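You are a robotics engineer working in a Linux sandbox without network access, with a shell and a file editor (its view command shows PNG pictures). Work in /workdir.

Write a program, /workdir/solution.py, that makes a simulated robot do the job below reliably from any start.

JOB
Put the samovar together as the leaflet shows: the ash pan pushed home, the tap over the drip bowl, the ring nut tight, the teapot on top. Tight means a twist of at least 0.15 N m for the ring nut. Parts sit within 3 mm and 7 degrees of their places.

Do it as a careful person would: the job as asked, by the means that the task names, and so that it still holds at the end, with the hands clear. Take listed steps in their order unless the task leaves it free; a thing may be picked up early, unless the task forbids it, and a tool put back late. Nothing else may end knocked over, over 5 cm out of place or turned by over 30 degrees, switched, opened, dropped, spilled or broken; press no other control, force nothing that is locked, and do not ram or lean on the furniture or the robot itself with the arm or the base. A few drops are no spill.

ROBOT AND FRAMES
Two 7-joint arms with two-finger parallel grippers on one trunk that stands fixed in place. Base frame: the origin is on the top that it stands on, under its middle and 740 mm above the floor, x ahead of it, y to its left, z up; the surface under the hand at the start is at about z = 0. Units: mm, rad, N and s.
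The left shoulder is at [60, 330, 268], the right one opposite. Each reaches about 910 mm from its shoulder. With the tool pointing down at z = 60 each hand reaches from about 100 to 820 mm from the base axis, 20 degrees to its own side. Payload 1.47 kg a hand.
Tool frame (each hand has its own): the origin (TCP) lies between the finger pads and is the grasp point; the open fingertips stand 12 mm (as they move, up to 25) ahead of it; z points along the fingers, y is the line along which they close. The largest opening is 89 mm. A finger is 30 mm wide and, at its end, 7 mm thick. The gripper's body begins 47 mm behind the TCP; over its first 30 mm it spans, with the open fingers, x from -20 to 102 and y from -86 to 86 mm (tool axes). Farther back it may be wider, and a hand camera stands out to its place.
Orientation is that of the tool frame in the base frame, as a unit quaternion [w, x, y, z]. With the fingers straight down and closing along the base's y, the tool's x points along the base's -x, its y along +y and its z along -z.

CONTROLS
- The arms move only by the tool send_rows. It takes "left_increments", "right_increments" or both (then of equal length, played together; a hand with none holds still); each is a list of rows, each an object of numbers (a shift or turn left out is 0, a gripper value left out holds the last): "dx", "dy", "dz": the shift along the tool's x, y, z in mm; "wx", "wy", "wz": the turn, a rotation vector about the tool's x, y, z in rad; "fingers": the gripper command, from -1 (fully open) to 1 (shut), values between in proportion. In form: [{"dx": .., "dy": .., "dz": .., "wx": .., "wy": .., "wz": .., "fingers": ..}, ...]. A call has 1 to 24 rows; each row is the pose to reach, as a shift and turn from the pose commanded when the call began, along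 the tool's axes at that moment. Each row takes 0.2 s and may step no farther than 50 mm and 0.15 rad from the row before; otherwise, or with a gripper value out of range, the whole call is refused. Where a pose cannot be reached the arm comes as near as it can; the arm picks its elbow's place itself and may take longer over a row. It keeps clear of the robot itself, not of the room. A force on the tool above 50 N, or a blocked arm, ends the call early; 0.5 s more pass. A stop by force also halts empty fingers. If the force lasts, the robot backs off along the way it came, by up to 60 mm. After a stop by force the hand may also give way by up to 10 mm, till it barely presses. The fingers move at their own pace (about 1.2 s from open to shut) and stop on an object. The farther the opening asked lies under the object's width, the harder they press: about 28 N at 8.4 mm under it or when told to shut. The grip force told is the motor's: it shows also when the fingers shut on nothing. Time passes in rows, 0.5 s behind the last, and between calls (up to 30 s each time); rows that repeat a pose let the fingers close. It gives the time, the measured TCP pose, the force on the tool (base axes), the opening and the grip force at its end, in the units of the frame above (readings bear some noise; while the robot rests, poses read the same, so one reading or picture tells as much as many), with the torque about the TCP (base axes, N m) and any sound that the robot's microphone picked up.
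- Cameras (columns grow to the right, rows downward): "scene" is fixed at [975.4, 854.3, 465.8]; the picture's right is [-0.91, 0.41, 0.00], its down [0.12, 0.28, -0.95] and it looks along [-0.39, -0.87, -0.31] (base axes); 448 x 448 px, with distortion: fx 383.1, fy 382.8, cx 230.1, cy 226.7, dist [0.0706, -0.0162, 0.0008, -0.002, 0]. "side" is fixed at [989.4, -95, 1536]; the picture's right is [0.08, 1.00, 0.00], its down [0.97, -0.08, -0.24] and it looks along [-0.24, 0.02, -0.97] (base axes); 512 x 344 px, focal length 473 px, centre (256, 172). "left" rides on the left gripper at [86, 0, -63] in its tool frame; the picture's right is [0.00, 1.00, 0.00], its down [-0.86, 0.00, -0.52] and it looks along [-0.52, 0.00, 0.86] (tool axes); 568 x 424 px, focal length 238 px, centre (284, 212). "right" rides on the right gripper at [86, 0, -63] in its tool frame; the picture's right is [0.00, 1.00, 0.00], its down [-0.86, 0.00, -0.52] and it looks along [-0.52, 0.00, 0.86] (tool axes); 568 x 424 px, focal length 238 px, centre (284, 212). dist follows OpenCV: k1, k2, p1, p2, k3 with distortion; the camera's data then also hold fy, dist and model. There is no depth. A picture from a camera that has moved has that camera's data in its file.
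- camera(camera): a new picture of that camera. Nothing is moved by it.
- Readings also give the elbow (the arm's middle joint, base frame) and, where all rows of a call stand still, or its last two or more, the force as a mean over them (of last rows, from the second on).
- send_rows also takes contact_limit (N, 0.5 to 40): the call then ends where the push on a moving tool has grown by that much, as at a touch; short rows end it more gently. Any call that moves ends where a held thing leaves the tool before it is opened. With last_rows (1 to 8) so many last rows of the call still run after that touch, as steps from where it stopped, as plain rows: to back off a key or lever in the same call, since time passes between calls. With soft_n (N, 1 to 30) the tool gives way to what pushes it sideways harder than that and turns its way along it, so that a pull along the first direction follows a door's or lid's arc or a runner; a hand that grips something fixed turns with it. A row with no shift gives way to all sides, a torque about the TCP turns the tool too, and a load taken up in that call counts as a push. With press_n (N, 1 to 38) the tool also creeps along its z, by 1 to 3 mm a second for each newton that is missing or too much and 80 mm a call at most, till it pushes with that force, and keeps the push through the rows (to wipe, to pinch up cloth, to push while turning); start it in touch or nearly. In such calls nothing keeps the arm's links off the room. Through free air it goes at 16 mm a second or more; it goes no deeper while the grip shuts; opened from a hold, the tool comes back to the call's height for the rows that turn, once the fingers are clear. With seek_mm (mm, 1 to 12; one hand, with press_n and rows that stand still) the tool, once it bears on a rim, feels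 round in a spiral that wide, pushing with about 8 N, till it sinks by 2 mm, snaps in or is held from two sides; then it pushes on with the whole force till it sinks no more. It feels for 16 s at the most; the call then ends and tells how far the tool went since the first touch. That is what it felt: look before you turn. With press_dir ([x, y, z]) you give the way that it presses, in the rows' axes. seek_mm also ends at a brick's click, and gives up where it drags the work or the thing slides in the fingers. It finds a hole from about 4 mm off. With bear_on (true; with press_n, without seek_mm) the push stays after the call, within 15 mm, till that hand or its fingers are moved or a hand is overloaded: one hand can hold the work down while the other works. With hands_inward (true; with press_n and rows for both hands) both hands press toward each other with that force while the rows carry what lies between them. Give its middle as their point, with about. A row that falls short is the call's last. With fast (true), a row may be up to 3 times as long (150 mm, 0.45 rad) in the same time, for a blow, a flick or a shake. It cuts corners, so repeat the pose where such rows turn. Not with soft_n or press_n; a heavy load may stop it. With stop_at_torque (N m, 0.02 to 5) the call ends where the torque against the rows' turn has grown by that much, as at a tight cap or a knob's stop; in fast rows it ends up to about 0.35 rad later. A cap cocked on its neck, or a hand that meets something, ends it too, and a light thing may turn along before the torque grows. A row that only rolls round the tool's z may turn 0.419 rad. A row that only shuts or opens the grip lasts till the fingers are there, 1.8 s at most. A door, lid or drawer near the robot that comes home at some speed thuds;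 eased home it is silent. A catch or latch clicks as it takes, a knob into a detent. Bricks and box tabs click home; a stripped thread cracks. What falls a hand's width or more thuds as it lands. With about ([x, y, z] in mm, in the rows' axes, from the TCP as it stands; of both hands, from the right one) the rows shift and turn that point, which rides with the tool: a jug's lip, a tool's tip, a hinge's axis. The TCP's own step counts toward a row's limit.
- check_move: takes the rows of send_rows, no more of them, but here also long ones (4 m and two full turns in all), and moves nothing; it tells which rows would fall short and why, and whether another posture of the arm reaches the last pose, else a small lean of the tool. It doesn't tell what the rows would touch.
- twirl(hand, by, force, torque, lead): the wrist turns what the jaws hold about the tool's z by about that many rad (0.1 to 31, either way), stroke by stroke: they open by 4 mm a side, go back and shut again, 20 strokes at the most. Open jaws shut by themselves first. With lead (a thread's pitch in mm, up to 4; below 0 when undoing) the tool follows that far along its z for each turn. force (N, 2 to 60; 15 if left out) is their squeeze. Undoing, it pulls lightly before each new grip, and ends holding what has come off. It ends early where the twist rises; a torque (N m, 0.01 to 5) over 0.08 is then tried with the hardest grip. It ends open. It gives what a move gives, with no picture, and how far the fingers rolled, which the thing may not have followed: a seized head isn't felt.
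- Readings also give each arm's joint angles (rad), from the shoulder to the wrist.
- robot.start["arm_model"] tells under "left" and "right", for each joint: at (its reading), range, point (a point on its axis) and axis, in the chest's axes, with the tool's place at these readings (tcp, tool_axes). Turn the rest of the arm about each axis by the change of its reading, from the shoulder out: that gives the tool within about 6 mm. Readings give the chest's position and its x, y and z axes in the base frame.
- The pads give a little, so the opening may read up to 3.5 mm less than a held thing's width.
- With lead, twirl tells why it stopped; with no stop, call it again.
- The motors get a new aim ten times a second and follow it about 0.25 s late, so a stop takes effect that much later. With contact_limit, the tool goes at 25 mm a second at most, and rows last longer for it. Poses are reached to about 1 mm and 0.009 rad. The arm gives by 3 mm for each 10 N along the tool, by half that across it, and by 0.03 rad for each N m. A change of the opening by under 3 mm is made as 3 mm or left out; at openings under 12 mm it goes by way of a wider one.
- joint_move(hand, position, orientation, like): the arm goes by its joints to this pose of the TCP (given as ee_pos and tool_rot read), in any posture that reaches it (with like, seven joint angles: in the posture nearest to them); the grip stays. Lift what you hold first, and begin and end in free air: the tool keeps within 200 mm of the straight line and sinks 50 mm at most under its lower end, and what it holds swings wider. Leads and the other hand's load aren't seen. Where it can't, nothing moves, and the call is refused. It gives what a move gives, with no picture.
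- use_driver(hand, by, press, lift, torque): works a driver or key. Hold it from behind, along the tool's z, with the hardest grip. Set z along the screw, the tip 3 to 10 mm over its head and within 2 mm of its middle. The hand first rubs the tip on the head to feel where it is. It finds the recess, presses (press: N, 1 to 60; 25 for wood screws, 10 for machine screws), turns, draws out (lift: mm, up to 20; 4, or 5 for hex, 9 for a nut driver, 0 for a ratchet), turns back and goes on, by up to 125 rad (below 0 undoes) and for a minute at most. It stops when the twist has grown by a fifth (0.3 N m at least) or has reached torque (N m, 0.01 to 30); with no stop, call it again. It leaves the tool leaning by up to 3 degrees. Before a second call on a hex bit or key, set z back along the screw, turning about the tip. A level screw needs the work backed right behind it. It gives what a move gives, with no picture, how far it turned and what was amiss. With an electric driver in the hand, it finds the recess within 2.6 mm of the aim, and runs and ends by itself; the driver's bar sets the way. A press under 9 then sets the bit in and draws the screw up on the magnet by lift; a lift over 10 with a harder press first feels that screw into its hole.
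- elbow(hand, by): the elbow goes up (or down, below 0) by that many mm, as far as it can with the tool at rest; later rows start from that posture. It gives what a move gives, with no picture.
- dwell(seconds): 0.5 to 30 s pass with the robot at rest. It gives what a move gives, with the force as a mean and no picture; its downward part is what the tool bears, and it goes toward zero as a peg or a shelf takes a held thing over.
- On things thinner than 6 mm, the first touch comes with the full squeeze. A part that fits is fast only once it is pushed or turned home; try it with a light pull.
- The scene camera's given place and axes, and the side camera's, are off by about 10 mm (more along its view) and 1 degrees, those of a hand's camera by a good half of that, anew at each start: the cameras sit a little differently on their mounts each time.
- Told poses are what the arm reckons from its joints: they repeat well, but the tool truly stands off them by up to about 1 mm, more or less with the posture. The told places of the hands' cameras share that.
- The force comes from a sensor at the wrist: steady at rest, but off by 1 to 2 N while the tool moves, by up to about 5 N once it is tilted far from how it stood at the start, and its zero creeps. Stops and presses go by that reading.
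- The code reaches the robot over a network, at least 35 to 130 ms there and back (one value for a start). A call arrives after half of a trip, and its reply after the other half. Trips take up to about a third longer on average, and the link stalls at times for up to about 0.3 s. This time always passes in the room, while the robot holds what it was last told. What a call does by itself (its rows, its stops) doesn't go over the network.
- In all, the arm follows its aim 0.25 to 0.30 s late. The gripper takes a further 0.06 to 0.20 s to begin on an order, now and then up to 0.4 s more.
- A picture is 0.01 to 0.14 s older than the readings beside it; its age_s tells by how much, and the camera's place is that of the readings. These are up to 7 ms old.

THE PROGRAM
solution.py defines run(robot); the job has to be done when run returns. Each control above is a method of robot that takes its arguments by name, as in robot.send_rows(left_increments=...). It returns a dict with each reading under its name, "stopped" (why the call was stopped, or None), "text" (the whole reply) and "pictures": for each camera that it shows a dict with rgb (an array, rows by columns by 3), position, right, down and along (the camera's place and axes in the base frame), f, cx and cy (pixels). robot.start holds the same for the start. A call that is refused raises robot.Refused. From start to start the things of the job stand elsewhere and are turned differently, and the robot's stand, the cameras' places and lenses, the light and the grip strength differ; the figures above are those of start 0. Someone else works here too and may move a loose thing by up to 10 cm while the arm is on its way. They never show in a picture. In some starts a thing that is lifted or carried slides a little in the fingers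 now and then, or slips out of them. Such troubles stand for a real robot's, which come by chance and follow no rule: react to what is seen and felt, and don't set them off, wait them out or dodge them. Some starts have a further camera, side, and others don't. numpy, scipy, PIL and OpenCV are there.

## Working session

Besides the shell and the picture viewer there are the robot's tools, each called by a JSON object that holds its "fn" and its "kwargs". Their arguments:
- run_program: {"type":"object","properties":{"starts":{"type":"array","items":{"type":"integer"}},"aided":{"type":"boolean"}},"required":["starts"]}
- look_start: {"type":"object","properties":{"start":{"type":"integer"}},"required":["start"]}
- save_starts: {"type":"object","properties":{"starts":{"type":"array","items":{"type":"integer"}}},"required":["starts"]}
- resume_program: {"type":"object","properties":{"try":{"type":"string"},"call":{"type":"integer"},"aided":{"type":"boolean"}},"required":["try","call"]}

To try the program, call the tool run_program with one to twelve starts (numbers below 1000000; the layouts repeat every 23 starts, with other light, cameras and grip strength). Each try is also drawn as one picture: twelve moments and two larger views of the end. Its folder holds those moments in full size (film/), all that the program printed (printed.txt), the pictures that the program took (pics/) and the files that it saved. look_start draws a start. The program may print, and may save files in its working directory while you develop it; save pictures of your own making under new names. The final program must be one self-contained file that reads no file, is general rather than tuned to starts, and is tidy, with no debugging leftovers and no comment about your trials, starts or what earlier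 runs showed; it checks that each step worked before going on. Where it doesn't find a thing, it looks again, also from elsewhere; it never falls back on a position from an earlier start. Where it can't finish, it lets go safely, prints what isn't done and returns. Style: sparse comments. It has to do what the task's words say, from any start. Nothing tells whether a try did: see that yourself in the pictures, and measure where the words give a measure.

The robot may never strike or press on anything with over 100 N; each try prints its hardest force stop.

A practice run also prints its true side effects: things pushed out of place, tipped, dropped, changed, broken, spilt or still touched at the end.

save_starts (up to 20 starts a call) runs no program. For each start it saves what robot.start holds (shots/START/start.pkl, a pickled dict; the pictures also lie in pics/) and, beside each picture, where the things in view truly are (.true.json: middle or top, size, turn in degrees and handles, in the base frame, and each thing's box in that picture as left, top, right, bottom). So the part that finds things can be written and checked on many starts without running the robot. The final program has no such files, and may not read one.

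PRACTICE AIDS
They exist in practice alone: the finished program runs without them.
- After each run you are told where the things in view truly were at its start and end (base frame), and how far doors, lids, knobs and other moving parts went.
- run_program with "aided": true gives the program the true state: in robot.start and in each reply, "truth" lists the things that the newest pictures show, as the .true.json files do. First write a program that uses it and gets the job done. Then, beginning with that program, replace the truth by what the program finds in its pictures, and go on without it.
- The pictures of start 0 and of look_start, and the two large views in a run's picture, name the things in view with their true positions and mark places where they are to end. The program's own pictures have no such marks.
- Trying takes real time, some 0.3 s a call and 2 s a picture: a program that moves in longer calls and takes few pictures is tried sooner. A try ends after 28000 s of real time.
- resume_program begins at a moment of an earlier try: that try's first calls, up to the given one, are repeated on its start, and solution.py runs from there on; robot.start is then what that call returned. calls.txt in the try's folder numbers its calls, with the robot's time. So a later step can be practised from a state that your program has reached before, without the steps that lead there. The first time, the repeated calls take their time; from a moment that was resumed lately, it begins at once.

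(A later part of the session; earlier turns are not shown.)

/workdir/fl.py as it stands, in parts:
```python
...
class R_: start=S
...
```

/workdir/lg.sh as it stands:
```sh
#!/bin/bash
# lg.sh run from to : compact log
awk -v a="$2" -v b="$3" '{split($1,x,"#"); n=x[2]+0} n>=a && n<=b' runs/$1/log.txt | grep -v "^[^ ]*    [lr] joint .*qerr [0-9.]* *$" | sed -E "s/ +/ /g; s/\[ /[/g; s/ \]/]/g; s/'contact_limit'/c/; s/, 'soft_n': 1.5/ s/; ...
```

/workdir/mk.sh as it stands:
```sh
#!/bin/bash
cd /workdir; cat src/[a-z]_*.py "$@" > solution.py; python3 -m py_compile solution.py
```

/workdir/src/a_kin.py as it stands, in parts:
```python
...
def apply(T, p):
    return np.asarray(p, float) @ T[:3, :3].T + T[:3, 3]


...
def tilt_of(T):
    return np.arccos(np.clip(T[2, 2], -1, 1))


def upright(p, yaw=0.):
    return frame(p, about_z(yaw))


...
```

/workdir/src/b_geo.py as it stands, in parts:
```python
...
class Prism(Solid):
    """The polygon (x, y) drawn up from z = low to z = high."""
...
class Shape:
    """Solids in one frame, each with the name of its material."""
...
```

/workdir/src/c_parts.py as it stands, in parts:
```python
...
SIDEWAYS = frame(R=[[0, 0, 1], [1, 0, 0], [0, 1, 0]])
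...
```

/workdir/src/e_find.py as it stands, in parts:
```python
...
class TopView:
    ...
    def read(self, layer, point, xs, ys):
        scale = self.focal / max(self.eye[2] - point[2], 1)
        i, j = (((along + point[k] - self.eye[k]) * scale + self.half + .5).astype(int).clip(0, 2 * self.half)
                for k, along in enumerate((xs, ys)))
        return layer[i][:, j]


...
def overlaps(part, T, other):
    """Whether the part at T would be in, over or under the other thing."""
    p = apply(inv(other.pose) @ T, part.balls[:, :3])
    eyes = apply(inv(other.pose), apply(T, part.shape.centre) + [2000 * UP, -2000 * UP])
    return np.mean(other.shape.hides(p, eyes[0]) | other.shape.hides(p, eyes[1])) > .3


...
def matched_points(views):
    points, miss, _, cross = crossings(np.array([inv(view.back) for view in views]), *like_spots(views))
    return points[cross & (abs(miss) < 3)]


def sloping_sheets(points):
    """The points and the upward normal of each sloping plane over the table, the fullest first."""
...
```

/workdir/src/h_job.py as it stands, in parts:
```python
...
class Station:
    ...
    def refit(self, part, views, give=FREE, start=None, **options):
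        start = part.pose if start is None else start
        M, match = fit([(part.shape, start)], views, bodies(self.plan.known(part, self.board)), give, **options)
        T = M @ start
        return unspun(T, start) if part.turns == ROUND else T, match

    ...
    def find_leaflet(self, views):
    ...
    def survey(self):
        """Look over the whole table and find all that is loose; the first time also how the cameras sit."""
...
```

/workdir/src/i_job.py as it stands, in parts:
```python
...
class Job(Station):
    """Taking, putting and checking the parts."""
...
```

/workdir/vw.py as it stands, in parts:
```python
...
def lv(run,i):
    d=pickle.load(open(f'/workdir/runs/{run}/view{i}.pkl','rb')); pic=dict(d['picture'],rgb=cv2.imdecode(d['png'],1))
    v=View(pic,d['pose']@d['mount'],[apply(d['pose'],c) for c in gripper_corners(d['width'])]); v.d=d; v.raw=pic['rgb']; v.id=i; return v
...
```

```bash
cd /workdir; ./lg.sh 029_start8006 39 141 220 | grep -vE "REL|found [^l]" | head -90
```

```text
56s#39 found leaflet [636.4 -192.1 151.5] yaw 52 tilt 109 err [-0.4 -0.8 0.3] tilt 109.0/108 yaw 3.4
56s#39 move_leaflet 
56s#39 set_aside leaflet 
56s#39 take leaflet 
56s#39 inspect leaflet right 
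91s#43 settle leaflet [32, 33] m=0.61 [637.3 -192.3 150.5] err [-0.1 -1.1 0.7] tilt 108.4/108 yaw 2.5
100s#46 r [0 0 0] at [367.7 -84.4 157.8] F [-0.3 -0.8 0.5] w 34.0 0.1 
100s#47 settle leaflet [32, 33, 34] m=0.58 [636.7 -192.3 151.1] err [-0.4 -1.1 0.8] tilt 108.6/108 yaw 2.6
100s#47 fit leaflet [34] m=0.61 [635.6 -191.3 151.5] err [-0.8 -0.8 1.2] tilt 108.6/108 yaw 3.6
100s#47 grasp leaflet right 
105s#48 r [-0.2 -0.1 35.5] {c: 8} at [398.1 -102.4 165.9] F [-0.5 -1. 0.2] w 34.0 0.0 
107s#49 r [0.5 -0.6 33.9] {c: 6} at [426.2 -120. 174.] F [-0.3 -0.9 0.1] w 34.0 0.0 
109s#50 r [0 0 0] at [426.1 -119.8 174.] F [-0.3 -1.1 0.1] w 3.2 25.7 
112s#51 r [-35.8 -32.9 11.4] {c: 25} at [425.6 -119.4 223.] F [-0.3 -1. -2.6] w 3.2 25.8 
113s#52 r dwell {'seconds': 0.5} at [425.7 -119.3 222.9] F [-0.4 -1. -2.6] w 3.2 25.7 
113s#52 TORQUE [-0.4, -1.0, -2.6] [0.33, 0.47, 0.19]
113s#54 TRUE {'name': 'leaflet', 'centre': [558.0, -284.0, 154.0], 'size': [420.0, 193.0, 265.0], 'yaw': 140.0, 'tilt': 109, 'foot_top_z': [15.0, 293.0]} err [-2.8 -3.2 2.7] tilt 109.2/109 yaw 1.6
116s#55 r [-36.9 -33. 12.6] {c: 25} at [427.6 -119.8 274.7] F [0. -1.6 -2.2] w 3.2 25.7 
117s#56 r dwell {'seconds': 0.5} at [427.4 -119.7 274.6] F [-0.1 -1.3 -2.3] w 3.2 25.5 
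117s#56 TORQUE [-0.1, -1.3, -2.3] [0.35, 0.48, 0.2]
117s#58 TRUE {'name': 'leaflet', 'centre': [558.0, -286.0, 207.0], 'size': [420.0, 193.0, 265.0], 'yaw': 140.0, 'tilt': 108, 'foot_top_z': [68.0, 346.0]} err [-2. -2.9 2.7] tilt 108.4/108 yaw 1.7
121s#59 r [-35.4 -32.8 10.7] {c: 25} at [426.6 -119.7 323.6] F [-0.2 -1.2 -2.6] w 3.2 25.5 
122s#60 r dwell {'seconds': 0.5} at [426.7 -119.7 323.5] F [0. -1.1 -2.6] w 3.2 25.6 
122s#60 TORQUE [0.0, -1.1, -2.6] [0.35, 0.45, 0.17]
122s#62 TRUE {'name': 'leaflet', 'centre': [558.0, -286.0, 256.0], 'size': [420.0, 193.0, 265.0], 'yaw': 140.0, 'tilt': 108, 'foot_top_z': [117.0, 395.0]} err [-2.3 -2.5 3.1] tilt 108.4/108 yaw 1.8
124s#63 r [-2.9 0.7 -27.4] {c: 15} at [405.2 -102.1 319.7] F [-0.3 -1.3 -2.6] w 3.2 25.4 
125s#64 r dwell {'seconds': 0.5} at [405.3 -102.3 319.7] F [-0.2 -1.3 -2.5] w 3.2 25.5 
125s#64 TORQUE [-0.2, -1.3, -2.5] [0.43, 0.4, 0.2]
125s#66 TRUE {'name': 'leaflet', 'centre': [503.0, -289.0, 249.0], 'size': [420.0, 193.0, 265.0], 'yaw': 130.0, 'tilt': 107, 'foot_top_z': [117.0, 381.0]} err [-1.8 -2.4 3.6] tilt 107.0/107 yaw 0.6
127s#67 r [2.2 0.2 -20.7] {c: 15} at [388.9 -90.4 313.3] F [-0.5 -0.9 -2.3] w 3.2 25.4 
128s#68 r dwell {'seconds': 0.5} at [389. -90.6 313.3] F [-0.4 -1. -2.5] w 3.2 24.6 
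128s#68 TORQUE [-0.4, -1.0, -2.5] [0.5, 0.33, 0.17]
128s#70 TRUE {'name': 'leaflet', 'centre': [451.0, -291.0, 241.0], 'size': [420.0, 193.0, 265.0], 'yaw': 120.0, 'tilt': 105, 'foot_top_z': [113.0, 370.0]} err [-1. -2.3 3.9] tilt 105.0/105 yaw -0.1
131s#71 r [4.5 0.7 -14.4] {c: 15} at [378. -81.7 306.8] F [0.2 -1. -2.5] w 3.2 25.4 
132s#72 r dwell {'seconds': 0.5} at [378.3 -81.7 306.8] F [0.1 -1.2 -2.6] w 3.2 26.2 
132s#72 TORQUE [0.1, -1.2, -2.6] [0.53, 0.2, 0.11]
132s#74 TRUE {'name': 'leaflet', 'centre': [401.0, -291.0, 236.0], 'size': [420.0, 193.0, 265.0], 'yaw': 110.0, 'tilt': 102, 'foot_top_z': [110.0, 361.0]} err [-1.3 -1.7 3.7] tilt 102.6/102 yaw -0.6
134s#75 r [7.4 2.3 -7.1] {c: 15} at [371.7 -79.5 299.3] F [-0.2 -1.1 -2.4] w 3.2 25.7 
135s#76 r dwell {'seconds': 0.5} at [371.6 -79.4 299.3] F [-0.2 -1.1 -2.4] w 3.2 25.2 
135s#76 TORQUE [-0.2, -1.1, -2.4] [0.6, 0.12, 0.13]
135s#78 TRUE {'name': 'leaflet', 'centre': [356.0, -289.0, 228.0], 'size': [420.0, 193.0, 265.0], 'yaw': 100.0, 'tilt': 101, 'foot_top_z': [105.0, 352.0]} err [-1.1 -1.6 4.8] tilt 101.0/101 yaw -0.7
137s#79 r [8.4 5.3 -0.5] {c: 15} at [369. -80.9 290.2] F [0. -0.7 -2.4] w 3.2 25.4 
138s#80 r dwell {'seconds': 0.5} at [369. -81. 290.3] F [-0.1 -0.8 -2.4] w 3.2 25.4 
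138s#80 TORQUE [-0.1, -0.8, -2.4] [0.61, 0.0, 0.07]
138s#82 TRUE {'name': 'leaflet', 'centre': [316.0, -286.0, 222.0], 'size': [420.0, 193.0, 265.0], 'yaw': 90.0, 'tilt': 99, 'foot_top_z': [105.0, 340.0]} err [-0.4 -1.6 4.8] tilt 98.9/99 yaw 0.3
141s#83 r [22.6 29.3 -6.2] {c: 4} at [369.5 -80.8 252.7] F [-0.2 -0.7 -2.4] w 3.2 25.4 
142s#84 r dwell {'seconds': 0.5} at [369.5 -80.8 252.8] F [-0.3 -0.8 -2.4] w 3.2 25.4 
142s#84 TORQUE [-0.3, -0.8, -2.4] [0.62, 0.01, 0.1]
142s#86 TRUE {'name': 'leaflet', 'centre': [317.0, -286.0, 185.0], 'size': [420.0, 193.0, 265.0], 'yaw': 90.0, 'tilt': 99, 'foot_top_z': [67.0, 303.0]} err [-1. -1.3 4.6] tilt 98.9/99 yaw 0.2
145s#87 r [23.3 29.2 -6.2] {c: 4} at [368.8 -81.6 214.4] F [-0.3 -1.1 -2.4] w 3.2 25.7 
146s#88 r dwell {'seconds': 0.5} at [368.8 -81.6 214.6] F [-0.3 -1.2 -2.3] w 3.2 25.6 
146s#88 TORQUE [-0.3, -1.2, -2.3] [0.61, 0.01, 0.11]
146s#90 TRUE {'name': 'leaflet', 'centre': [315.0, -286.0, 147.0], 'size': [420.0, 193.0, 265.0], 'yaw': 90.0, 'tilt': 99, 'foot_top_z': [29.0, 264.0]} err [-1.2 -1.7 4.4] tilt 99.0/99 yaw -0.1
150s#91 r [22.1 28.7 -6.6] {c: 4} at [368.5 -81. 177.7] F [-0.4 -0.8 -2.3] w 3.2 25.9 
151s#92 r dwell {'seconds': 0.5} at [368.5 -81.1 177.8] F [-0.3 -0.8 -2.3] w 3.2 24.7 
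151s#92 TORQUE [-0.3, -0.8, -2.3] [0.61, 0.03, 0.12]
151s#94 TRUE {'name': 'leaflet', 'centre': [316.0, -285.0, 109.0], 'size': [420.0, 193.0, 265.0], 'yaw': 90.0, 'tilt': 99, 'foot_top_z': [-9.0, 228.0]} err [-0.8 -2.1 4.9] tilt 98.8/99 yaw 0.1
155s#95 r [22.6 29.6 -5.9] {c: 4} at [369.2 -81.6 141.1] F [-0.7 -0.9 0.7] w 3.2 25.5 STOP11 Fnged by as much as was a 
156s#96 r dwell {'seconds': 0.5} at [369.2 -81.6 141.1] F [-0.4 -1.1 0.9] w 3.2 25.4 
156s#96 TORQUE [-0.4, -1.1, 0.9] [0.35, -0.09, 0.06]
156s#98 TRUE {'name': 'leaflet', 'centre': [315.0, -287.0, 76.0], 'size': [420.0, 193.0, 265.0], 'yaw': 90.0, 'tilt': 99, 'foot_top_z': [-40.0, 191.0]} err [-0.5 -1.1 3.8] tilt 99.0/99 yaw 0.5
158s#99 r [0 0 0] at [369.2 -81.6 141.1] F [-0.3 -0.8 0.5] w 13.9 0.1 
159s#100 r [0. -0. -25.] at [364.4 -57.6 136.6] F [-0.1 -0.8 0.1] w 13.9 0.0 
161s#101 r [-0. 0. -45.] at [355.5 -14.5 128.8] F [0. -0.9 0.3] w 13.9 0.0 
161s#101 inspect leaflet right 
166s#106 settle leaflet [59, 60] m=0.53 [445.5 -287. 95.8] err [-0.4 0.9 -0.6] tilt 98.8/99 yaw -0.3
166s#106 survey 
169s#107 l [0 0 0] at [310.6 459.1 517.6] F [-0.1 -0.2 -0.1] w 88.7 0.0 
171s#108 r [0 0 0] at [229.2 -139.7 424.5] F [0.1 0.2 0.] w 88.7 0.1 
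212s#140 found leaflet [445.5 -287. 95.8] yaw -0 tilt 99 err [-0.4 0.9 -0.6] tilt 98.8/99 yaw -0.3
244s#141 END None
```

```bash
cd /workdir; export OMP_NUM_THREADS=1 OPENBLAS_NUM_THREADS=1; ./lg.sh 029_start8006 140 140 220 | grep found; cat > t3.py <<'E'
exec(open('fl.py').read().split("if __name__")[0])
runs=[os.path.basename(r) for r in sorted(glob.glob('runs/017*')+glob.glob('runs/020*')+glob.glob('runs/022*'))][int(sys.argv[1])::2]
for r in runs:
    try: views,poses,T=survey(r)
    except Exception as e: print(r,e); continue
    job=Job(R_); job.unseen.pose=None; job.board.pose=poses['board']; job.find_leaflet(views); L=job.leaflet; t=T.get('samovar leaflet')
    print(r,'NONE' if L.pose is None else (apply(L.pose,[0,0,132.5])-t['centre'],round(np.degrees(tilt_of(L.pose))),t['tilt'],'%.2f'%job.refit(L,views)[1],overlaps(L,L.pose,job.board)),flush=True)
E
(timeout 560 python3 t3.py 0 > o1.txt & timeout 560 python3 t3.py 1 > o2.txt; wait); cat o1.txt o2.txt
```

```text
212s#140 found board [630.2 -24.3 -0.] yaw -0 tilt 0 
212s#140 found leaflet [445.5 -287. 95.8] yaw -0 tilt 99 err [-0.4 0.9 -0.6] tilt 98.8/99 yaw -0.3
212s#140 found base [600.2 -24.9 12.] yaw 0 tilt 0 err [-0.6 0.3 0.] tilt 0.0/0 yaw 0.2
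212s#140 found ash pan [702.6 111.4 12.] yaw 95 tilt 0 err [-0. -0.2 0.] tilt 0.0/0 yaw -0.7
212s#140 found drip bowl [803.5 72.7 5.2] yaw -2 tilt 21 err [1.3 -0.3 -2.9] tilt 21.4/27
212s#140 found sealing ring [474.8 10.3 12.] yaw 0 tilt 0 err [-0.2 0.3 0.] tilt 0.0/0
212s#140 found tank [591.4 -234.3 12.] yaw 23 tilt 0 err [0.6 -0.4 0.] tilt 0.0/0 yaw -0.1
212s#140 found tap key [771.3 -56.8 12.] yaw 131 tilt 0 err [0.3 0.2 0.] tilt 0.0/0 yaw -0.3
212s#140 found tank lid [540.9 330.5 12.] yaw -0 tilt 0 err [0.9 0.5 0.] tilt 0.0/0 yaw -0.0
212s#140 found ring nut [694.5 -345. 12.] yaw 0 tilt 0 err [0.5 0. 0.] tilt 0.0/0
212s#140 found crown [647.3 -555.5 0.] yaw 1 tilt 0 err [0.3 -0.5 -0.] tilt 0.0/0
212s#140 found teapot [530.5 160.2 12.] yaw 0 tilt 0 err [0.5 -0.8 0.] tilt 0.0/0 yaw 0.1
212s#140 found infuser [670. 301.4 12.] yaw 0 tilt 0 err [1. 0.4 0.] tilt 0.0/0
212s#140 found teapot lid [802.2 293.3 10.] yaw 0 tilt 29 err [1.6 -0.5 0.8] tilt 28.9/27
017_start5015 (array([1.8, 0.8, 0.4]), 1, 0, '0.39', np.False_)
017_start5024 (array([1.4, 0.2, 0.4]), 1, 0, '0.40', np.False_)
017_start5032 (array([0.1, 0.4, 0.7]), 1, 0, '0.40', np.False_)
017_start5034 (array([ 0.6, -1.3,  1.7]), 1, 0, '0.41', np.False_)
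020_start5018 (array([ 1.3, -0.9, -0. ]), 1, 0, '0.35', np.False_)
020_start5025 (array([-0.4, -0.2,  1.4]), 1, 0, '0.40', np.False_)
020_start5027 (array([ 1.3, -0.2,  1.2]), 1, 0, '0.37', np.False_)
020_start5031 (array([0.7, 0.5, 1.4]), 1, 0, '0.38', np.False_)
022_start6008 (array([2.4, 0.4, 4.2]), 1, 0, '0.44', np.False_)
022_start7016 NONE
017_start5017 (array([ 2. , -0.7,  2.1]), 1, 0, '0.40', np.False_)
017_start5028 (array([1.7, 0.4, 0.9]), 1, 0, '0.38', np.False_)
017_start5033 (array([ 0.3, -0. , -0.8]), 1, 0, '0.35', np.False_)
017_start5036 (array([2.4, 0.7, 0.6]), 0, 0, '0.42', np.False_)
020_start5021 (array([0.8, 0.1, 1.2]), 1, 0, '0.39', np.False_)
020_start5026 (array([-0. , -0.8,  2.1]), 1, 0, '0.38', np.False_)
020_start5030 (array([0.6, 0.7, 0.2]), 1, 0, '0.39', np.False_)
020_start5035 (array([1.7, 0.6, 1.5]), 1, 0, '0.43', np.False_)Traceback (most recent call last):
  File "/workdir/t3.py", line 7, in <module>
    print(r,'NONE' if L.pose is None else (apply(L.pose,[0,0,132.5])-t['centre'],round(np.degrees(tilt_of(L.pose))),t['tilt'],'%.2f'%job.refit(L,views)[1],overlaps(L,L.pose,job.board)),flush=True)
                                                                     ~^^^^^^^^^^
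TypeError: 'NoneType' object is not subscriptable
Traceback (most recent call last):
  File "/workdir/t3.py", line 7, in <module>
    print(r,'NONE' if L.pose is None else (apply(L.pose,[0,0,132.5])-t['centre'],round(np.degrees(tilt_of(L.pose))),t['tilt'],'%.2f'%job.refit(L,views)[1],overlaps(L,L.pose,job.board)),flush=True)
                                                                     ~^^^^^^^^^^
TypeError: 'NoneType' object is not subscriptable
```

```bash
cd /workdir; export OMP_NUM_THREADS=1 OPENBLAS_NUM_THREADS=1; cat > t3.py <<'E'
exec(open('fl.py').read().split("if __name__")[0])
runs=[os.path.basename(r) for r in sorted(glob.glob('runs/022*')+glob.glob('runs/025*'))][int(sys.argv[1])::2]
edgewise = upright((0, 0, 0), -np.pi / 2) @ SIDEWAYS
old=Shape(25, china=[Prism([(-96, 0), (96, 0), (-55, 265)], -210, 210, edgewise)])
for r in runs:
    views=[lv(r,i) for i in [*range(8,16),*range(24,32)]]; T={}
    for v in views: T.update(v.d['truth'] or {})
    job=Job(R_); job.unseen.pose=None; job.board.pose=lv(r,33).d['poses']['board']; job.find_leaflet(views); L=job.leaflet; t=T.get('samovar leaflet')
    n=[len(s[0]) for s in islice(sloping_sheets(matched_points(views)),3)]
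    m=job.refit(L,views)[1] if L.pose is not None else 0; L.shape=old
    print(r,n,'NONE' if L.pose is None else (apply(L.pose,[0,0,132.5])-t['centre'],round(np.degrees(tilt_of(L.pose))),t['tilt'],'%.2f old %.2f'%(m,job.refit(L,views)[1])),flush=True)
E
(timeout 560 python3 t3.py 0 > o1.txt & timeout 560 python3 t3.py 1 > o2.txt; wait); cat o1.txt o2.txt
```

```text
022_start6008 [376, 21, 19] (array([ 1.9, -0.4,  2.8]), 1, 0, '0.44 old 0.42')
022_start7016 [314, 23, 20] (array([1.6, 0.6, 0.9]), 1, 0, '0.38 old 0.40')
022_start7019 [233, 21, 18] (array([ 0.2, -0.6,  1.5]), 1, 0, '0.40 old 0.43')
022_start7022 [321, 23, 19] (array([ 1. , -0.4,  1.2]), 1, 0, '0.36 old 0.41')
025_start7016 [331, 22, 17] (array([1.2, 0.8, 0.9]), 1, 0, '0.37 old 0.41')
025_start7019 [251, 22, 15] (array([ 0.2, -0.4,  1.6]), 1, 0, '0.40 old 0.44')
022_start6021 [384, 31, 23] (array([ 0.5, -0.2,  0. ]), 1, 0, '0.37 old 0.39')
022_start7018 [240, 25, 18] (array([1. , 0.1, 1. ]), 1, 0, '0.40 old 0.45')
022_start7021 [286, 23, 17] (array([-0.2,  1.2,  1.7]), 1, 0, '0.39 old 0.45')
022_start7025 [254, 26, 18] (array([ 2. , -0.2,  0.7]), 1, 0, '0.38 old 0.44')
025_start7018 [237, 27, 22] (array([0.9, 0.1, 0.7]), 1, 0, '0.40 old 0.44')
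025_start7022 [315, 29, 21] (array([0.9, 0.1, 1. ]), 1, 0, '0.36 old 0.41')
```

```bash
cd /workdir; ./mk.sh devtail.py
```

```text
(no output)
```

{"fn": "run_program", "kwargs": {"starts": [8029,8004,8005,8009,8013,8014,8017,8020], "aided": true}}

```text
start 8029: the program ran to its end; ended at 1415 s after 706 calls; force stops 0; side effects: none; picture: runs/030_start8029/film.png
truly, at the start (base frame, mm): samovar base middle [643.0, -25.0, 140.0], turned 90.0 degrees; ash pan middle [686.0, 110.0, 29.0], turned -174.0 degrees; drip bowl middle [808.0, 73.0, 23.0], turned 170.0 degrees; sealing ring middle [475.0, 10.0, 16.0], turned -103.0 degrees; samovar tank middle [612.0, -225.0, 71.0], turned 113.0 degrees; tap key middle [771.0, -57.0, 38.0], turned 41.0 degrees; tank lid middle [540.0, 330.0, 27.0], turned 90.0 degrees; samovar crown middle [647.0, -555.0, 20.0], turned 109.0 degrees; small teapot middle [530.0, 161.0, 45.0], turned 90.0 degrees; tea infuser middle [669.0, 301.0, 35.0], turned -65.0 degrees; teapot lid middle [811.0, 294.0, 28.0], turned -62.0 degrees; ring nut middle [694.0, -345.0, 21.0], turned -95.0 degrees; samovar leaflet middle [556.0, -287.0, 108.0], turned 139.0 degrees; turkish delight box middle [336.0, 260.0, 11.0], turned -174.0 degrees; fruit leather pack middle [205.0, 280.0, 9.0], turned 172.0 degrees; dried mint box middle [330.0, 360.0, 9.0], turned 175.0 degrees
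truly, at the end (base frame, mm): samovar base middle [640.0, -23.0, 140.0], turned 92.0 degrees; ash pan middle [597.0, -5.0, 37.0], turned 92.0 degrees; drip bowl middle [702.0, -21.0, 36.0], turned 82.0 degrees; sealing ring middle [597.0, -25.0, 96.0], turned -105.0 degrees; samovar tank middle [621.0, -24.0, 159.0], turned 92.0 degrees; tap key middle [698.0, -21.0, 149.0], turned -88.0 degrees; tank lid middle [598.0, -24.0, 227.0], turned -89.0 degrees; samovar crown middle [598.0, -23.0, 272.0], turned 167.0 degrees; small teapot middle [599.0, -21.0, 317.0], turned 91.0 degrees; tea infuser middle [599.0, -22.0, 337.0], turned -154.0 degrees; teapot lid middle [599.0, -22.0, 375.0], turned -72.0 degrees; ring nut middle [598.0, -24.0, 243.0], turned -64.0 degrees

start 8004: the program ran to its end; ended at 916 s after 464 calls; force stops 0; side effects: none; picture: runs/030_start8004/film.png
truly, at the start (base frame, mm): samovar base middle [592.0, -75.0, 140.0], turned 90.0 degrees; ash pan middle [595.0, 86.0, 29.0], turned 90.0 degrees; drip bowl middle [730.0, 218.0, 28.0], turned -70.0 degrees; sealing ring middle [747.0, -180.0, 16.0], turned 61.0 degrees; samovar tank middle [513.0, -290.0, 71.0], turned 90.0 degrees; tap key middle [705.0, -465.0, 38.0], turned -162.0 degrees; tank lid middle [433.0, 291.0, 27.0], turned 81.0 degrees; samovar crown middle [511.0, -458.0, 32.0], turned 16.0 degrees; small teapot middle [432.0, 124.0, 45.0], turned -89.0 degrees; tea infuser middle [735.0, 129.0, 35.0], turned 125.0 degrees; teapot lid middle [621.0, 184.0, 34.0], turned -75.0 degrees; ring nut middle [756.0, -412.0, 18.0], turned -93.0 degrees; turkish delight box middle [286.0, 210.0, 11.0], turned -174.0 degrees; samovar leaflet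 middle [284.0, -315.0, 133.0], turned 95.0 degrees; dried mint box middle [280.0, 310.0, 9.0], turned 175.0 degrees; fruit leather pack middle [155.0, 230.0, 9.0], turned 172.0 degrees
truly, at the end (base frame, mm): samovar base middle [592.0, -75.0, 140.0], turned 90.0 degrees; ash pan middle [551.0, -56.0, 37.0], turned 90.0 degrees; drip bowl middle [654.0, -75.0, 36.0], turned -84.0 degrees; sealing ring middle [551.0, -75.0, 96.0], turned 75.0 degrees; samovar tank middle [573.0, -75.0, 159.0], turned 90.0 degrees; tap key middle [650.0, -75.0, 149.0], turned -90.0 degrees; tank lid middle [550.0, -75.0, 227.0], turned -91.0 degrees; samovar crown middle [550.0, -74.0, 272.0], turned 123.0 degrees; small teapot middle [551.0, -73.0, 317.0], turned 87.0 degrees; tea infuser middle [550.0, -73.0, 337.0], turned 106.0 degrees; teapot lid middle [550.0, -72.0, 375.0], turned -91.0 degrees; ring nut middle [550.0, -75.0, 243.0], turned -76.0 degrees

start 8005: the program ran to its end; ended at 929 s after 497 calls; force stops 0; side effects: none; picture: runs/030_start8005/film.png
truly, at the start (base frame, mm): samovar base middle [593.0, -125.0, 140.0], turned 90.0 degrees; ash pan middle [727.0, 179.0, 29.0], turned -56.0 degrees; drip bowl middle [757.0, -173.0, 24.0], turned -94.0 degrees; sealing ring middle [690.0, -260.0, 16.0], turned 90.0 degrees; samovar tank middle [513.0, -340.0, 71.0], turned 90.0 degrees; tap key middle [662.0, -328.0, 38.0], turned 8.0 degrees; tank lid middle [453.0, 240.0, 27.0], turned -147.0 degrees; samovar crown middle [488.0, -528.0, 32.0], turned 24.0 degrees; small teapot middle [429.0, -27.0, 45.0], turned -93.0 degrees; tea infuser middle [580.0, 34.0, 35.0], turned 3.0 degrees; teapot lid middle [661.0,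 1.0, 34.0], turned -17.0 degrees; ring nut middle [663.0, -490.0, 21.0], turned -52.0 degrees; turkish delight box middle [286.0, 160.0, 11.0], turned -174.0 degrees; dried mint box middle [280.0, 260.0, 9.0], turned 175.0 degrees; samovar leaflet middle [259.0, -346.0, 133.0], turned 85.0 degrees; fruit leather pack middle [155.0, 180.0, 9.0], turned 172.0 degrees
truly, at the end (base frame, mm): samovar base middle [592.0, -125.0, 140.0], turned 90.0 degrees; ash pan middle [552.0, -105.0, 37.0], turned 90.0 degrees; drip bowl middle [654.0, -125.0, 36.0], turned -5.0 degrees; sealing ring middle [551.0, -125.0, 96.0], turned 73.0 degrees; samovar tank middle [572.0, -125.0, 159.0], turned 91.0 degrees; tap key middle [649.0, -124.0, 149.0], turned 91.0 degrees; tank lid middle [550.0, -126.0, 227.0], turned -89.0 degrees; samovar crown middle [550.0, -125.0, 272.0], turned 68.0 degrees; small teapot middle [549.0, -125.0, 317.0], turned 90.0 degrees; tea infuser middle [549.0, -126.0, 337.0], turned -12.0 degrees; teapot lid middle [548.0, -127.0, 375.0], turned 13.0 degrees; ring nut middle [550.0, -125.0, 243.0], turned -9.0 degrees
truly, parts that move: big cooker oven dial turns from 0 (shut) to 260 (open) degrees: 0 at the start, 0 to 0 on the way, 0 at the end

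start 8009: the program ran to its end; ended at 821 s after 421 calls; force stops 0; side effects: none; picture: runs/030_start8009/film.png
truly, at the start (base frame, mm): samovar base middle [592.0, 175.0, 140.0], turned 90.0 degrees; ash pan middle [610.0, 336.0, 29.0], turned -29.0 degrees; drip bowl middle [756.0, 251.0, 24.0], turned -7.0 degrees; sealing ring middle [741.0, -77.0, 16.0], turned 58.0 degrees; samovar tank middle [513.0, -40.0, 71.0], turned 90.0 degrees; tap key middle [664.0, -15.0, 38.0], turned -176.0 degrees; tank lid middle [455.0, 545.0, 27.0], turned -77.0 degrees; samovar crown middle [519.0, -223.0, 32.0], turned 58.0 degrees; small teapot middle [480.0, 361.0, 45.0], turned 90.0 degrees; tea infuser middle [728.0, 455.0, 35.0], turned 27.0 degrees; teapot lid middle [716.0, 571.0, 34.0], turned -30.0 degrees; ring nut middle [700.0, -215.0, 21.0], turned 136.0 degrees; turkish delight box middle [286.0, 460.0, 11.0], turned -174.0 degrees; dried mint box middle [280.0, 560.0, 9.0], turned 175.0 degrees; samovar leaflet middle [236.0, -51.0, 133.0], turned 98.0 degrees; fruit leather pack middle [155.0, 480.0, 9.0], turned 172.0 degrees
truly, at the end (base frame, mm): samovar base middle [592.0, 175.0, 140.0], turned 90.0 degrees; ash pan middle [550.0, 195.0, 37.0], turned 90.0 degrees; drip bowl middle [654.0, 175.0, 36.0], turned -99.0 degrees; sealing ring middle [550.0, 174.0, 96.0], turned 102.0 degrees; samovar tank middle [572.0, 175.0, 159.0], turned 89.0 degrees; tap key middle [650.0, 174.0, 149.0], turned -90.0 degrees; tank lid middle [550.0, 176.0, 227.0], turned -92.0 degrees; samovar crown middle [551.0, 175.0, 272.0], turned 100.0 degrees; small teapot middle [552.0, 177.0, 317.0], turned 89.0 degrees; tea infuser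 middle [552.0, 176.0, 337.0], turned 0.0 degrees; teapot lid middle [552.0, 177.0, 375.0], turned -61.0 degrees; ring nut middle [550.0, 175.0, 243.0], turned 150.0 degrees
truly, parts that move: big cooker oven dial turns from 0 (shut) to 260 (open) degrees: 0 at the start, 0 to 0 on the way, 0 at the end

start 8013: the program ran to its end; ended at 895 s after 451 calls; force stops 0; side effects: none; picture: runs/030_start8013/film.png
truly, at the start (base frame, mm): samovar base middle [592.0, -175.0, 140.0], turned 90.0 degrees; ash pan middle [595.0, -14.0, 29.0], turned 90.0 degrees; drip bowl middle [426.0, -165.0, 28.0], turned 49.0 degrees; sealing ring middle [750.0, -156.0, 14.0], turned -126.0 degrees; samovar tank middle [566.0, -391.0, 71.0], turned -13.0 degrees; tap key middle [720.0, -394.0, 38.0], turned -97.0 degrees; tank lid middle [433.0, 238.0, 23.0], turned 21.0 degrees; samovar crown middle [521.0, -632.0, 20.0], turned 133.0 degrees; small teapot middle [438.0, 29.0, 45.0], turned -4.0 degrees; tea infuser middle [725.0, 126.0, 35.0], turned 72.0 degrees; teapot lid middle [606.0, 130.0, 34.0], turned -166.0 degrees; ring nut middle [699.0, -578.0, 21.0], turned 134.0 degrees; turkish delight box middle [286.0, 110.0, 11.0], turned -174.0 degrees; dried mint box middle [280.0, 210.0, 9.0], turned 175.0 degrees; fruit leather pack middle [155.0, 130.0, 9.0], turned 172.0 degrees; samovar leaflet middle [312.0, -492.0, 81.0], turned 82.0 degrees
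truly, at the end (base frame, mm): samovar base middle [593.0, -175.0, 140.0], turned 90.0 degrees; ash pan middle [550.0, -155.0, 37.0], turned 90.0 degrees; drip bowl middle [654.0, -176.0, 36.0], turned 4.0 degrees; sealing ring middle [550.0, -174.0, 96.0], turned -155.0 degrees; samovar tank middle [573.0, -175.0, 159.0], turned 90.0 degrees; tap key middle [650.0, -175.0, 149.0], turned -94.0 degrees; tank lid middle [550.0, -174.0, 227.0], turned -90.0 degrees; samovar crown middle [550.0, -175.0, 272.0], turned 150.0 degrees; small teapot middle [551.0, -172.0, 317.0], turned 89.0 degrees; tea infuser middle [550.0, -173.0, 337.0], turned 57.0 degrees; teapot lid middle [550.0, -173.0, 375.0], turned 164.0 degrees; ring nut middle [550.0, -175.0, 243.0], turned 180.0 degrees; samovar leaflet middle [312.0, -492.0, 81.0], turned 82.0 degrees

start 8014: the program ran to its end; ended at 911 s after 453 calls; force stops 0; side effects: none; picture: runs/030_start8014/film.png
truly, at the start (base frame, mm): samovar base middle [543.0, -175.0, 140.0], turned 90.0 degrees; ash pan middle [558.0, -33.0, 29.0], turned -180.0 degrees; drip bowl middle [677.0, -6.0, 28.0], turned -124.0 degrees; sealing ring middle [701.0, -172.0, 14.0], turned -57.0 degrees; samovar tank middle [463.0, -390.0, 71.0], turned 90.0 degrees; tap key middle [621.0, -585.0, 38.0], turned -6.0 degrees; tank lid middle [385.0, 222.0, 25.0], turned -157.0 degrees; samovar crown middle [523.0, -639.0, 20.0], turned -114.0 degrees; small teapot middle [414.0, -7.0, 45.0], turned -179.0 degrees; tea infuser middle [671.0, 106.0, 35.0], turned 134.0 degrees; teapot lid middle [554.0, 123.0, 34.0], turned 153.0 degrees; ring nut middle [682.0, -413.0, 21.0], turned 43.0 degrees; samovar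 board middle [530.0, -175.0, 14.0], turned 90.0 degrees; turkish delight box middle [236.0, 110.0, 11.0], turned -174.0 degrees; samovar leaflet middle [260.0, -435.0, 133.0], turned 90.0 degrees; dried mint box middle [230.0, 210.0, 9.0], turned 175.0 degrees
truly, at the end (base frame, mm): samovar base middle [543.0, -175.0, 140.0], turned 90.0 degrees; ash pan middle [500.0, -154.0, 37.0], turned 91.0 degrees; drip bowl middle [604.0, -175.0, 36.0], turned 132.0 degrees; sealing ring middle [500.0, -175.0, 96.0], turned -56.0 degrees; samovar tank middle [522.0, -174.0, 159.0], turned 91.0 degrees; tap key middle [599.0, -174.0, 149.0], turned 91.0 degrees; tank lid middle [500.0, -174.0, 227.0], turned -90.0 degrees; samovar crown middle [501.0, -175.0, 272.0], turned -9.0 degrees; small teapot middle [501.0, -173.0, 317.0], turned 90.0 degrees; tea infuser middle [501.0, -173.0, 337.0], turned 99.0 degrees; teapot lid middle [501.0, -172.0, 375.0], turned 127.0 degrees; ring nut middle [500.0, -175.0, 243.0], turned 88.0 degrees; samovar leaflet middle [260.0, -435.0, 133.0], turned 90.0 degrees
truly, parts that move: big cooker oven dial turns from 0 (shut) to 260 (open) degrees: 0 at the start, 0 to 0 on the way, 0 at the end

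start 8017: the program ran to its end; ended at 1046 s after 533 calls; force stops 0; side effects: none; picture: runs/030_start8017/film.png
truly, at the start (base frame, mm): samovar base middle [592.0, -175.0, 140.0], turned 90.0 degrees; ash pan middle [595.0, -14.0, 29.0], turned 90.0 degrees; drip bowl middle [742.0, -196.0, 28.0], turned 88.0 degrees; sealing ring middle [723.0, -309.0, 16.0], turned 21.0 degrees; samovar tank middle [513.0, -390.0, 71.0], turned 90.0 degrees; tap key middle [632.0, -393.0, 38.0], turned -118.0 degrees; tank lid middle [465.0, 177.0, 27.0], turned 81.0 degrees; samovar crown middle [499.0, -604.0, 32.0], turned -19.0 degrees; small teapot middle [422.0, -92.0, 45.0], turned 102.0 degrees; tea infuser middle [655.0, 99.0, 35.0], turned 94.0 degrees; teapot lid middle [692.0, 215.0, 34.0], turned 178.0 degrees; ring nut middle [694.0, -534.0, 21.0], turned 152.0 degrees; samovar leaflet middle [266.0, -423.0, 133.0], turned 96.0 degrees; turkish delight box middle [286.0, 110.0, 11.0], turned -174.0 degrees; samovar board middle [580.0, -175.0, 14.0], turned 90.0 degrees; dried mint box middle [280.0, 210.0, 9.0], turned 175.0 degrees
truly, at the end (base frame, mm): samovar base middle [593.0, -175.0, 140.0], turned 90.0 degrees; ash pan middle [551.0, -156.0, 37.0], turned 90.0 degrees; drip bowl middle [656.0, -176.0, 36.0], turned 178.0 degrees; sealing ring middle [550.0, -175.0, 96.0], turned 22.0 degrees; samovar tank middle [572.0, -175.0, 159.0], turned 90.0 degrees; tap key middle [649.0, -175.0, 149.0], turned -90.0 degrees; tank lid middle [549.0, -175.0, 227.0], turned -90.0 degrees; samovar crown middle [551.0, -176.0, 272.0], turned 26.0 degrees; small teapot middle [550.0, -173.0, 317.0], turned 90.0 degrees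; tea infuser middle [550.0, -174.0, 337.0], turned 79.0 degrees; teapot lid middle [550.0, -174.0, 375.0], turned 43.0 degrees; ring nut middle [550.0, -175.0, 243.0], turned -161.0 degrees; samovar leaflet middle [266.0, -423.0, 133.0], turned 96.0 degrees

start 8020: the program ran to its end; ended at 922 s after 488 calls; force stops 0; side effects: none; picture: runs/030_start8020/film.png
truly, at the start (base frame, mm): samovar base middle [554.0, -80.0, 140.0], turned 89.0 degrees; ash pan middle [585.0, 57.0, 29.0], turned 9.0 degrees; drip bowl middle [699.0, 58.0, 28.0], turned 101.0 degrees; sealing ring middle [696.0, -175.0, 16.0], turned 85.0 degrees; samovar tank middle [469.0, -294.0, 71.0], turned 89.0 degrees; tap key middle [384.0, -77.0, 38.0], turned -133.0 degrees; tank lid middle [427.0, 300.0, 27.0], turned 103.0 degrees; samovar crown middle [480.0, -485.0, 32.0], turned 73.0 degrees; small teapot middle [435.0, 72.0, 45.0], turned -2.0 degrees; tea infuser middle [663.0, 198.0, 35.0], turned -93.0 degrees; teapot lid middle [673.0, 335.0, 34.0], turned -126.0 degrees; ring nut middle [619.0, -401.0, 21.0], turned -57.0 degrees; turkish delight box middle [236.0, 210.0, 11.0], turned -174.0 degrees; samovar leaflet middle [234.0, -330.0, 133.0], turned 92.0 degrees; dried mint box middle [230.0, 310.0, 9.0], turned 175.0 degrees; samovar board middle [542.0, -80.0, 14.0], turned 89.0 degrees
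truly, at the end (base frame, mm): samovar base middle [554.0, -81.0, 140.0], turned 89.0 degrees; ash pan middle [511.0, -60.0, 37.0], turned 89.0 degrees; drip bowl middle [616.0, -83.0, 36.0], turned 10.0 degrees; sealing ring middle [512.0, -81.0, 96.0], turned 112.0 degrees; samovar tank middle [534.0, -80.0, 159.0], turned 88.0 degrees; tap key middle [611.0, -82.0, 149.0], turned -91.0 degrees; tank lid middle [512.0, -80.0, 227.0], turned -92.0 degrees; samovar crown middle [512.0, -80.0, 272.0], turned 117.0 degrees; small teapot middle [512.0, -78.0, 317.0], turned 88.0 degrees; tea infuser middle [512.0, -79.0, 337.0], turned -123.0 degrees; teapot lid middle [512.0, -79.0, 375.0], turned -173.0 degrees; ring nut middle [511.0, -80.0, 243.0], turned -33.0 degrees
truly, parts that move: big cooker oven dial turns from 0 (shut) to 260 (open) degrees: 0 at the start, 0 to 0 on the way, 0 at the end
```

```bash
cd /workdir; for r in runs/030*; do echo $r $(tail -1 $r/log.txt | cut -c1-600); cat $r/printed.txt; done; grep -n "move_leaflet" runs/030_start8029/log.txt; grep -vE "REL" runs/030_start8029/log.txt | tail -32 | cut -c1-200
```

```text
runs/030_start8004 916s#464 END ['312:the crown slipped out']
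runs/030_start8005 929s#497 END ['77:the ash pan has moved', '81:the ash pan is not where it was']
runs/030_start8009 821s#421 END None
runs/030_start8013 895s#451 END ['45:the ash pan is not where it was']
runs/030_start8014 911s#453 END ['365:the infuser is not where it was']
runs/030_start8017 1046s#533 END ['215:the tank lid slipped out', '233:the tank lid has moved', '240:the tank lid has moved', '253:the grip missed the tank lid', '265:the grip missed the tank lid', '277:the grip missed the tank lid']
runs/030_start8020 922s#488 END ['377:the teapot is not where it was']
runs/030_start8029 1415s#706 END ['149:the ash pan will not go in', '215:the drip bowl has moved', '248:the drip bowl is out of reach', '280:the drip bowl is out of reach', '284:the drip bowl is out of reach']
39:57s#39 move_leaflet (real 735 cpu 226)
861:1364s#683 move_leaflet (real 3787 cpu 552)
1364s#683    fit tap key [201, 202] m=0.50 [698.3 -20.9 123.3] err [0.3 0.1 0.3] tilt 0.0/1 yaw -0.2
1364s#683    fit tap key [201, 202] m=0.48 [698.5 -17.6 121.6] err [ 0.4  0.8 -1.5] tilt 5.6/1 yaw 0.0
1364s#683    MEASURED tap key True [ 0.6  0.2 -0. ] ang 0.3 true [ 0.7 -0.3  0. ] 1 err [0.3 0.1 0.4] tilt 0.1/1 yaw -0.2
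1364s#683 move_leaflet (real 3787 cpu 552)
1364s#683 set_aside leaflet (real 3788 cpu 552)
1364s#683 take leaflet (real 3788 cpu 552)
1364s#683 inspect leaflet right (real 3788 cpu 553)
1368s#684    r joint   at [ 731.  -125.5  253.7] F [-0.2 -0.5 -0.2] w 24.4 0.1  qerr 0.02  
1372s#685    r joint   at [ 382.8 -249.2  450.7] F [-0.1 -0.4 -0.3] w 24.4 0.1  qerr 0.01  
1374s#687    r joint   at [ 231.2 -139.4  418.4] F [-0.1 -0.3 -0.3] w 24.4 0.1  qerr 0.01  
1374s#688    settle leaflet [203, 204] m=0.52 [ 447.5 -287.    94. ] err [-0.4 -0.4 -2.7] tilt 99.0/99 yaw 0.8
1380s#689    r joint   at [372.3 -13.9 134.8] F [-1.1  0.5 -0.5] w 24.4 0.2  qerr 0.01  
1381s#690    r send_ [0 0 0]  at [372.3 -14.1 134.5] F [-1.3  0.4 -0.4] w 34.3 0.1   
1381s#691    settle leaflet [203, 204, 205] m=0.51 [ 446.5 -286.2   95.4] err [-1.4  0.1 -1. ] tilt 98.9/99 yaw 0.4
1381s#691    fit leaflet [205] m=0.64 [ 446.5 -286.1   95.7] err [-1.4  0.2 -0.7] tilt 98.8/99 yaw 0.5
1381s#691 grasp leaflet right (real 3828 cpu 558)
1385s#692    r send_ [-1.1 -4.7 35.3] {'contact_limit': 8} at [369.9 -49.4 139.2] F [-1.2  0.2 -0.9] w 34.3 0.1   
1387s#693    r send_ [ 0.2  0.1 34.6] {'contact_limit': 6} at [370.8 -84.  139.1] F [-1.2  0.6 -0.7] w 34.3 0.1   
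1389s#694    r send_ [0 0 0]  at [370.5 -84.  142.4] F [-2.6  0.4  6.6] w 3.3 24.5   
1392s#695    r send_ [-31.5 -36.4   0.1] {'contact_limit': 25} at [371.9 -84.3 186.9] F [-1.2  0.4 -3.5] w 3.3 24.7   
1396s#696    r send_ [-53.7  36.4  48. ] {'contact_limit': 15} at [ 437.3 -131.8  192.8] F [-1.7  0.  -3.6] w 3.3 24.3   
1399s#697    r send_ [31.4 39.1 -0.5] {'contact_limit': 4} at [ 436.6 -131.1  164. ] F [-1.4 -0.5 -2.4] w 3.3 24.2  stopped in row 10 (right hand): the force on the tool changed by as much as was aske
1400s#698    r send_ [0 0 0]  at [ 437.2 -131.6  164.1] F [-1.7  0.2 -1.9] w 13.9 0.4   
1402s#699    r send_ [ -0.4  -0.5 -25. ]  at [ 417.6 -115.4  164.5] F [-1.4  0.2 -0.9] w 13.9 0.0   
1403s#700    r send_ [ -0.7  -0.8 -45. ]  at [384.3 -86.1 165.5] F [-1.6  0.1 -0.9] w 13.9 0.0   
1403s#700 inspect leaflet right (real 3889 cpu 558)
1405s#701    r joint   at [ 312.7 -140.2  235.6] F [-1.6  0.3 -1. ] w 13.9 0.1  qerr 0.06  
1407s#702    r joint   at [ 530.5 -307.5  487.3] F [-0.5 -0.4 -0.3] w 13.9 0.1  qerr 0.01  
1411s#704    r joint   at [ 406.3 -221.6  447.3] F [-0.1 -0.4 -0.3] w 13.9 0.0  qerr 0.00  
1411s#705    settle leaflet [206, 207] m=0.59 [ 627.4 -206.4  109.4] err [-3.2 -2.2 -0.8] tilt 99.6/99 yaw 0.4
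1415s#706    r joint   at [ 310.3 -460.9  517.9] F [-0.2 -0.2 -0.2] w 13.9 0.2  qerr 0.02  
1415s#706 END ['149:the ash pan will not go in', '215:the drip bowl has moved', '248:the drip bowl is out of reach', '280:the drip bowl is out of reach', '284:the drip bowl is out of reach']
```

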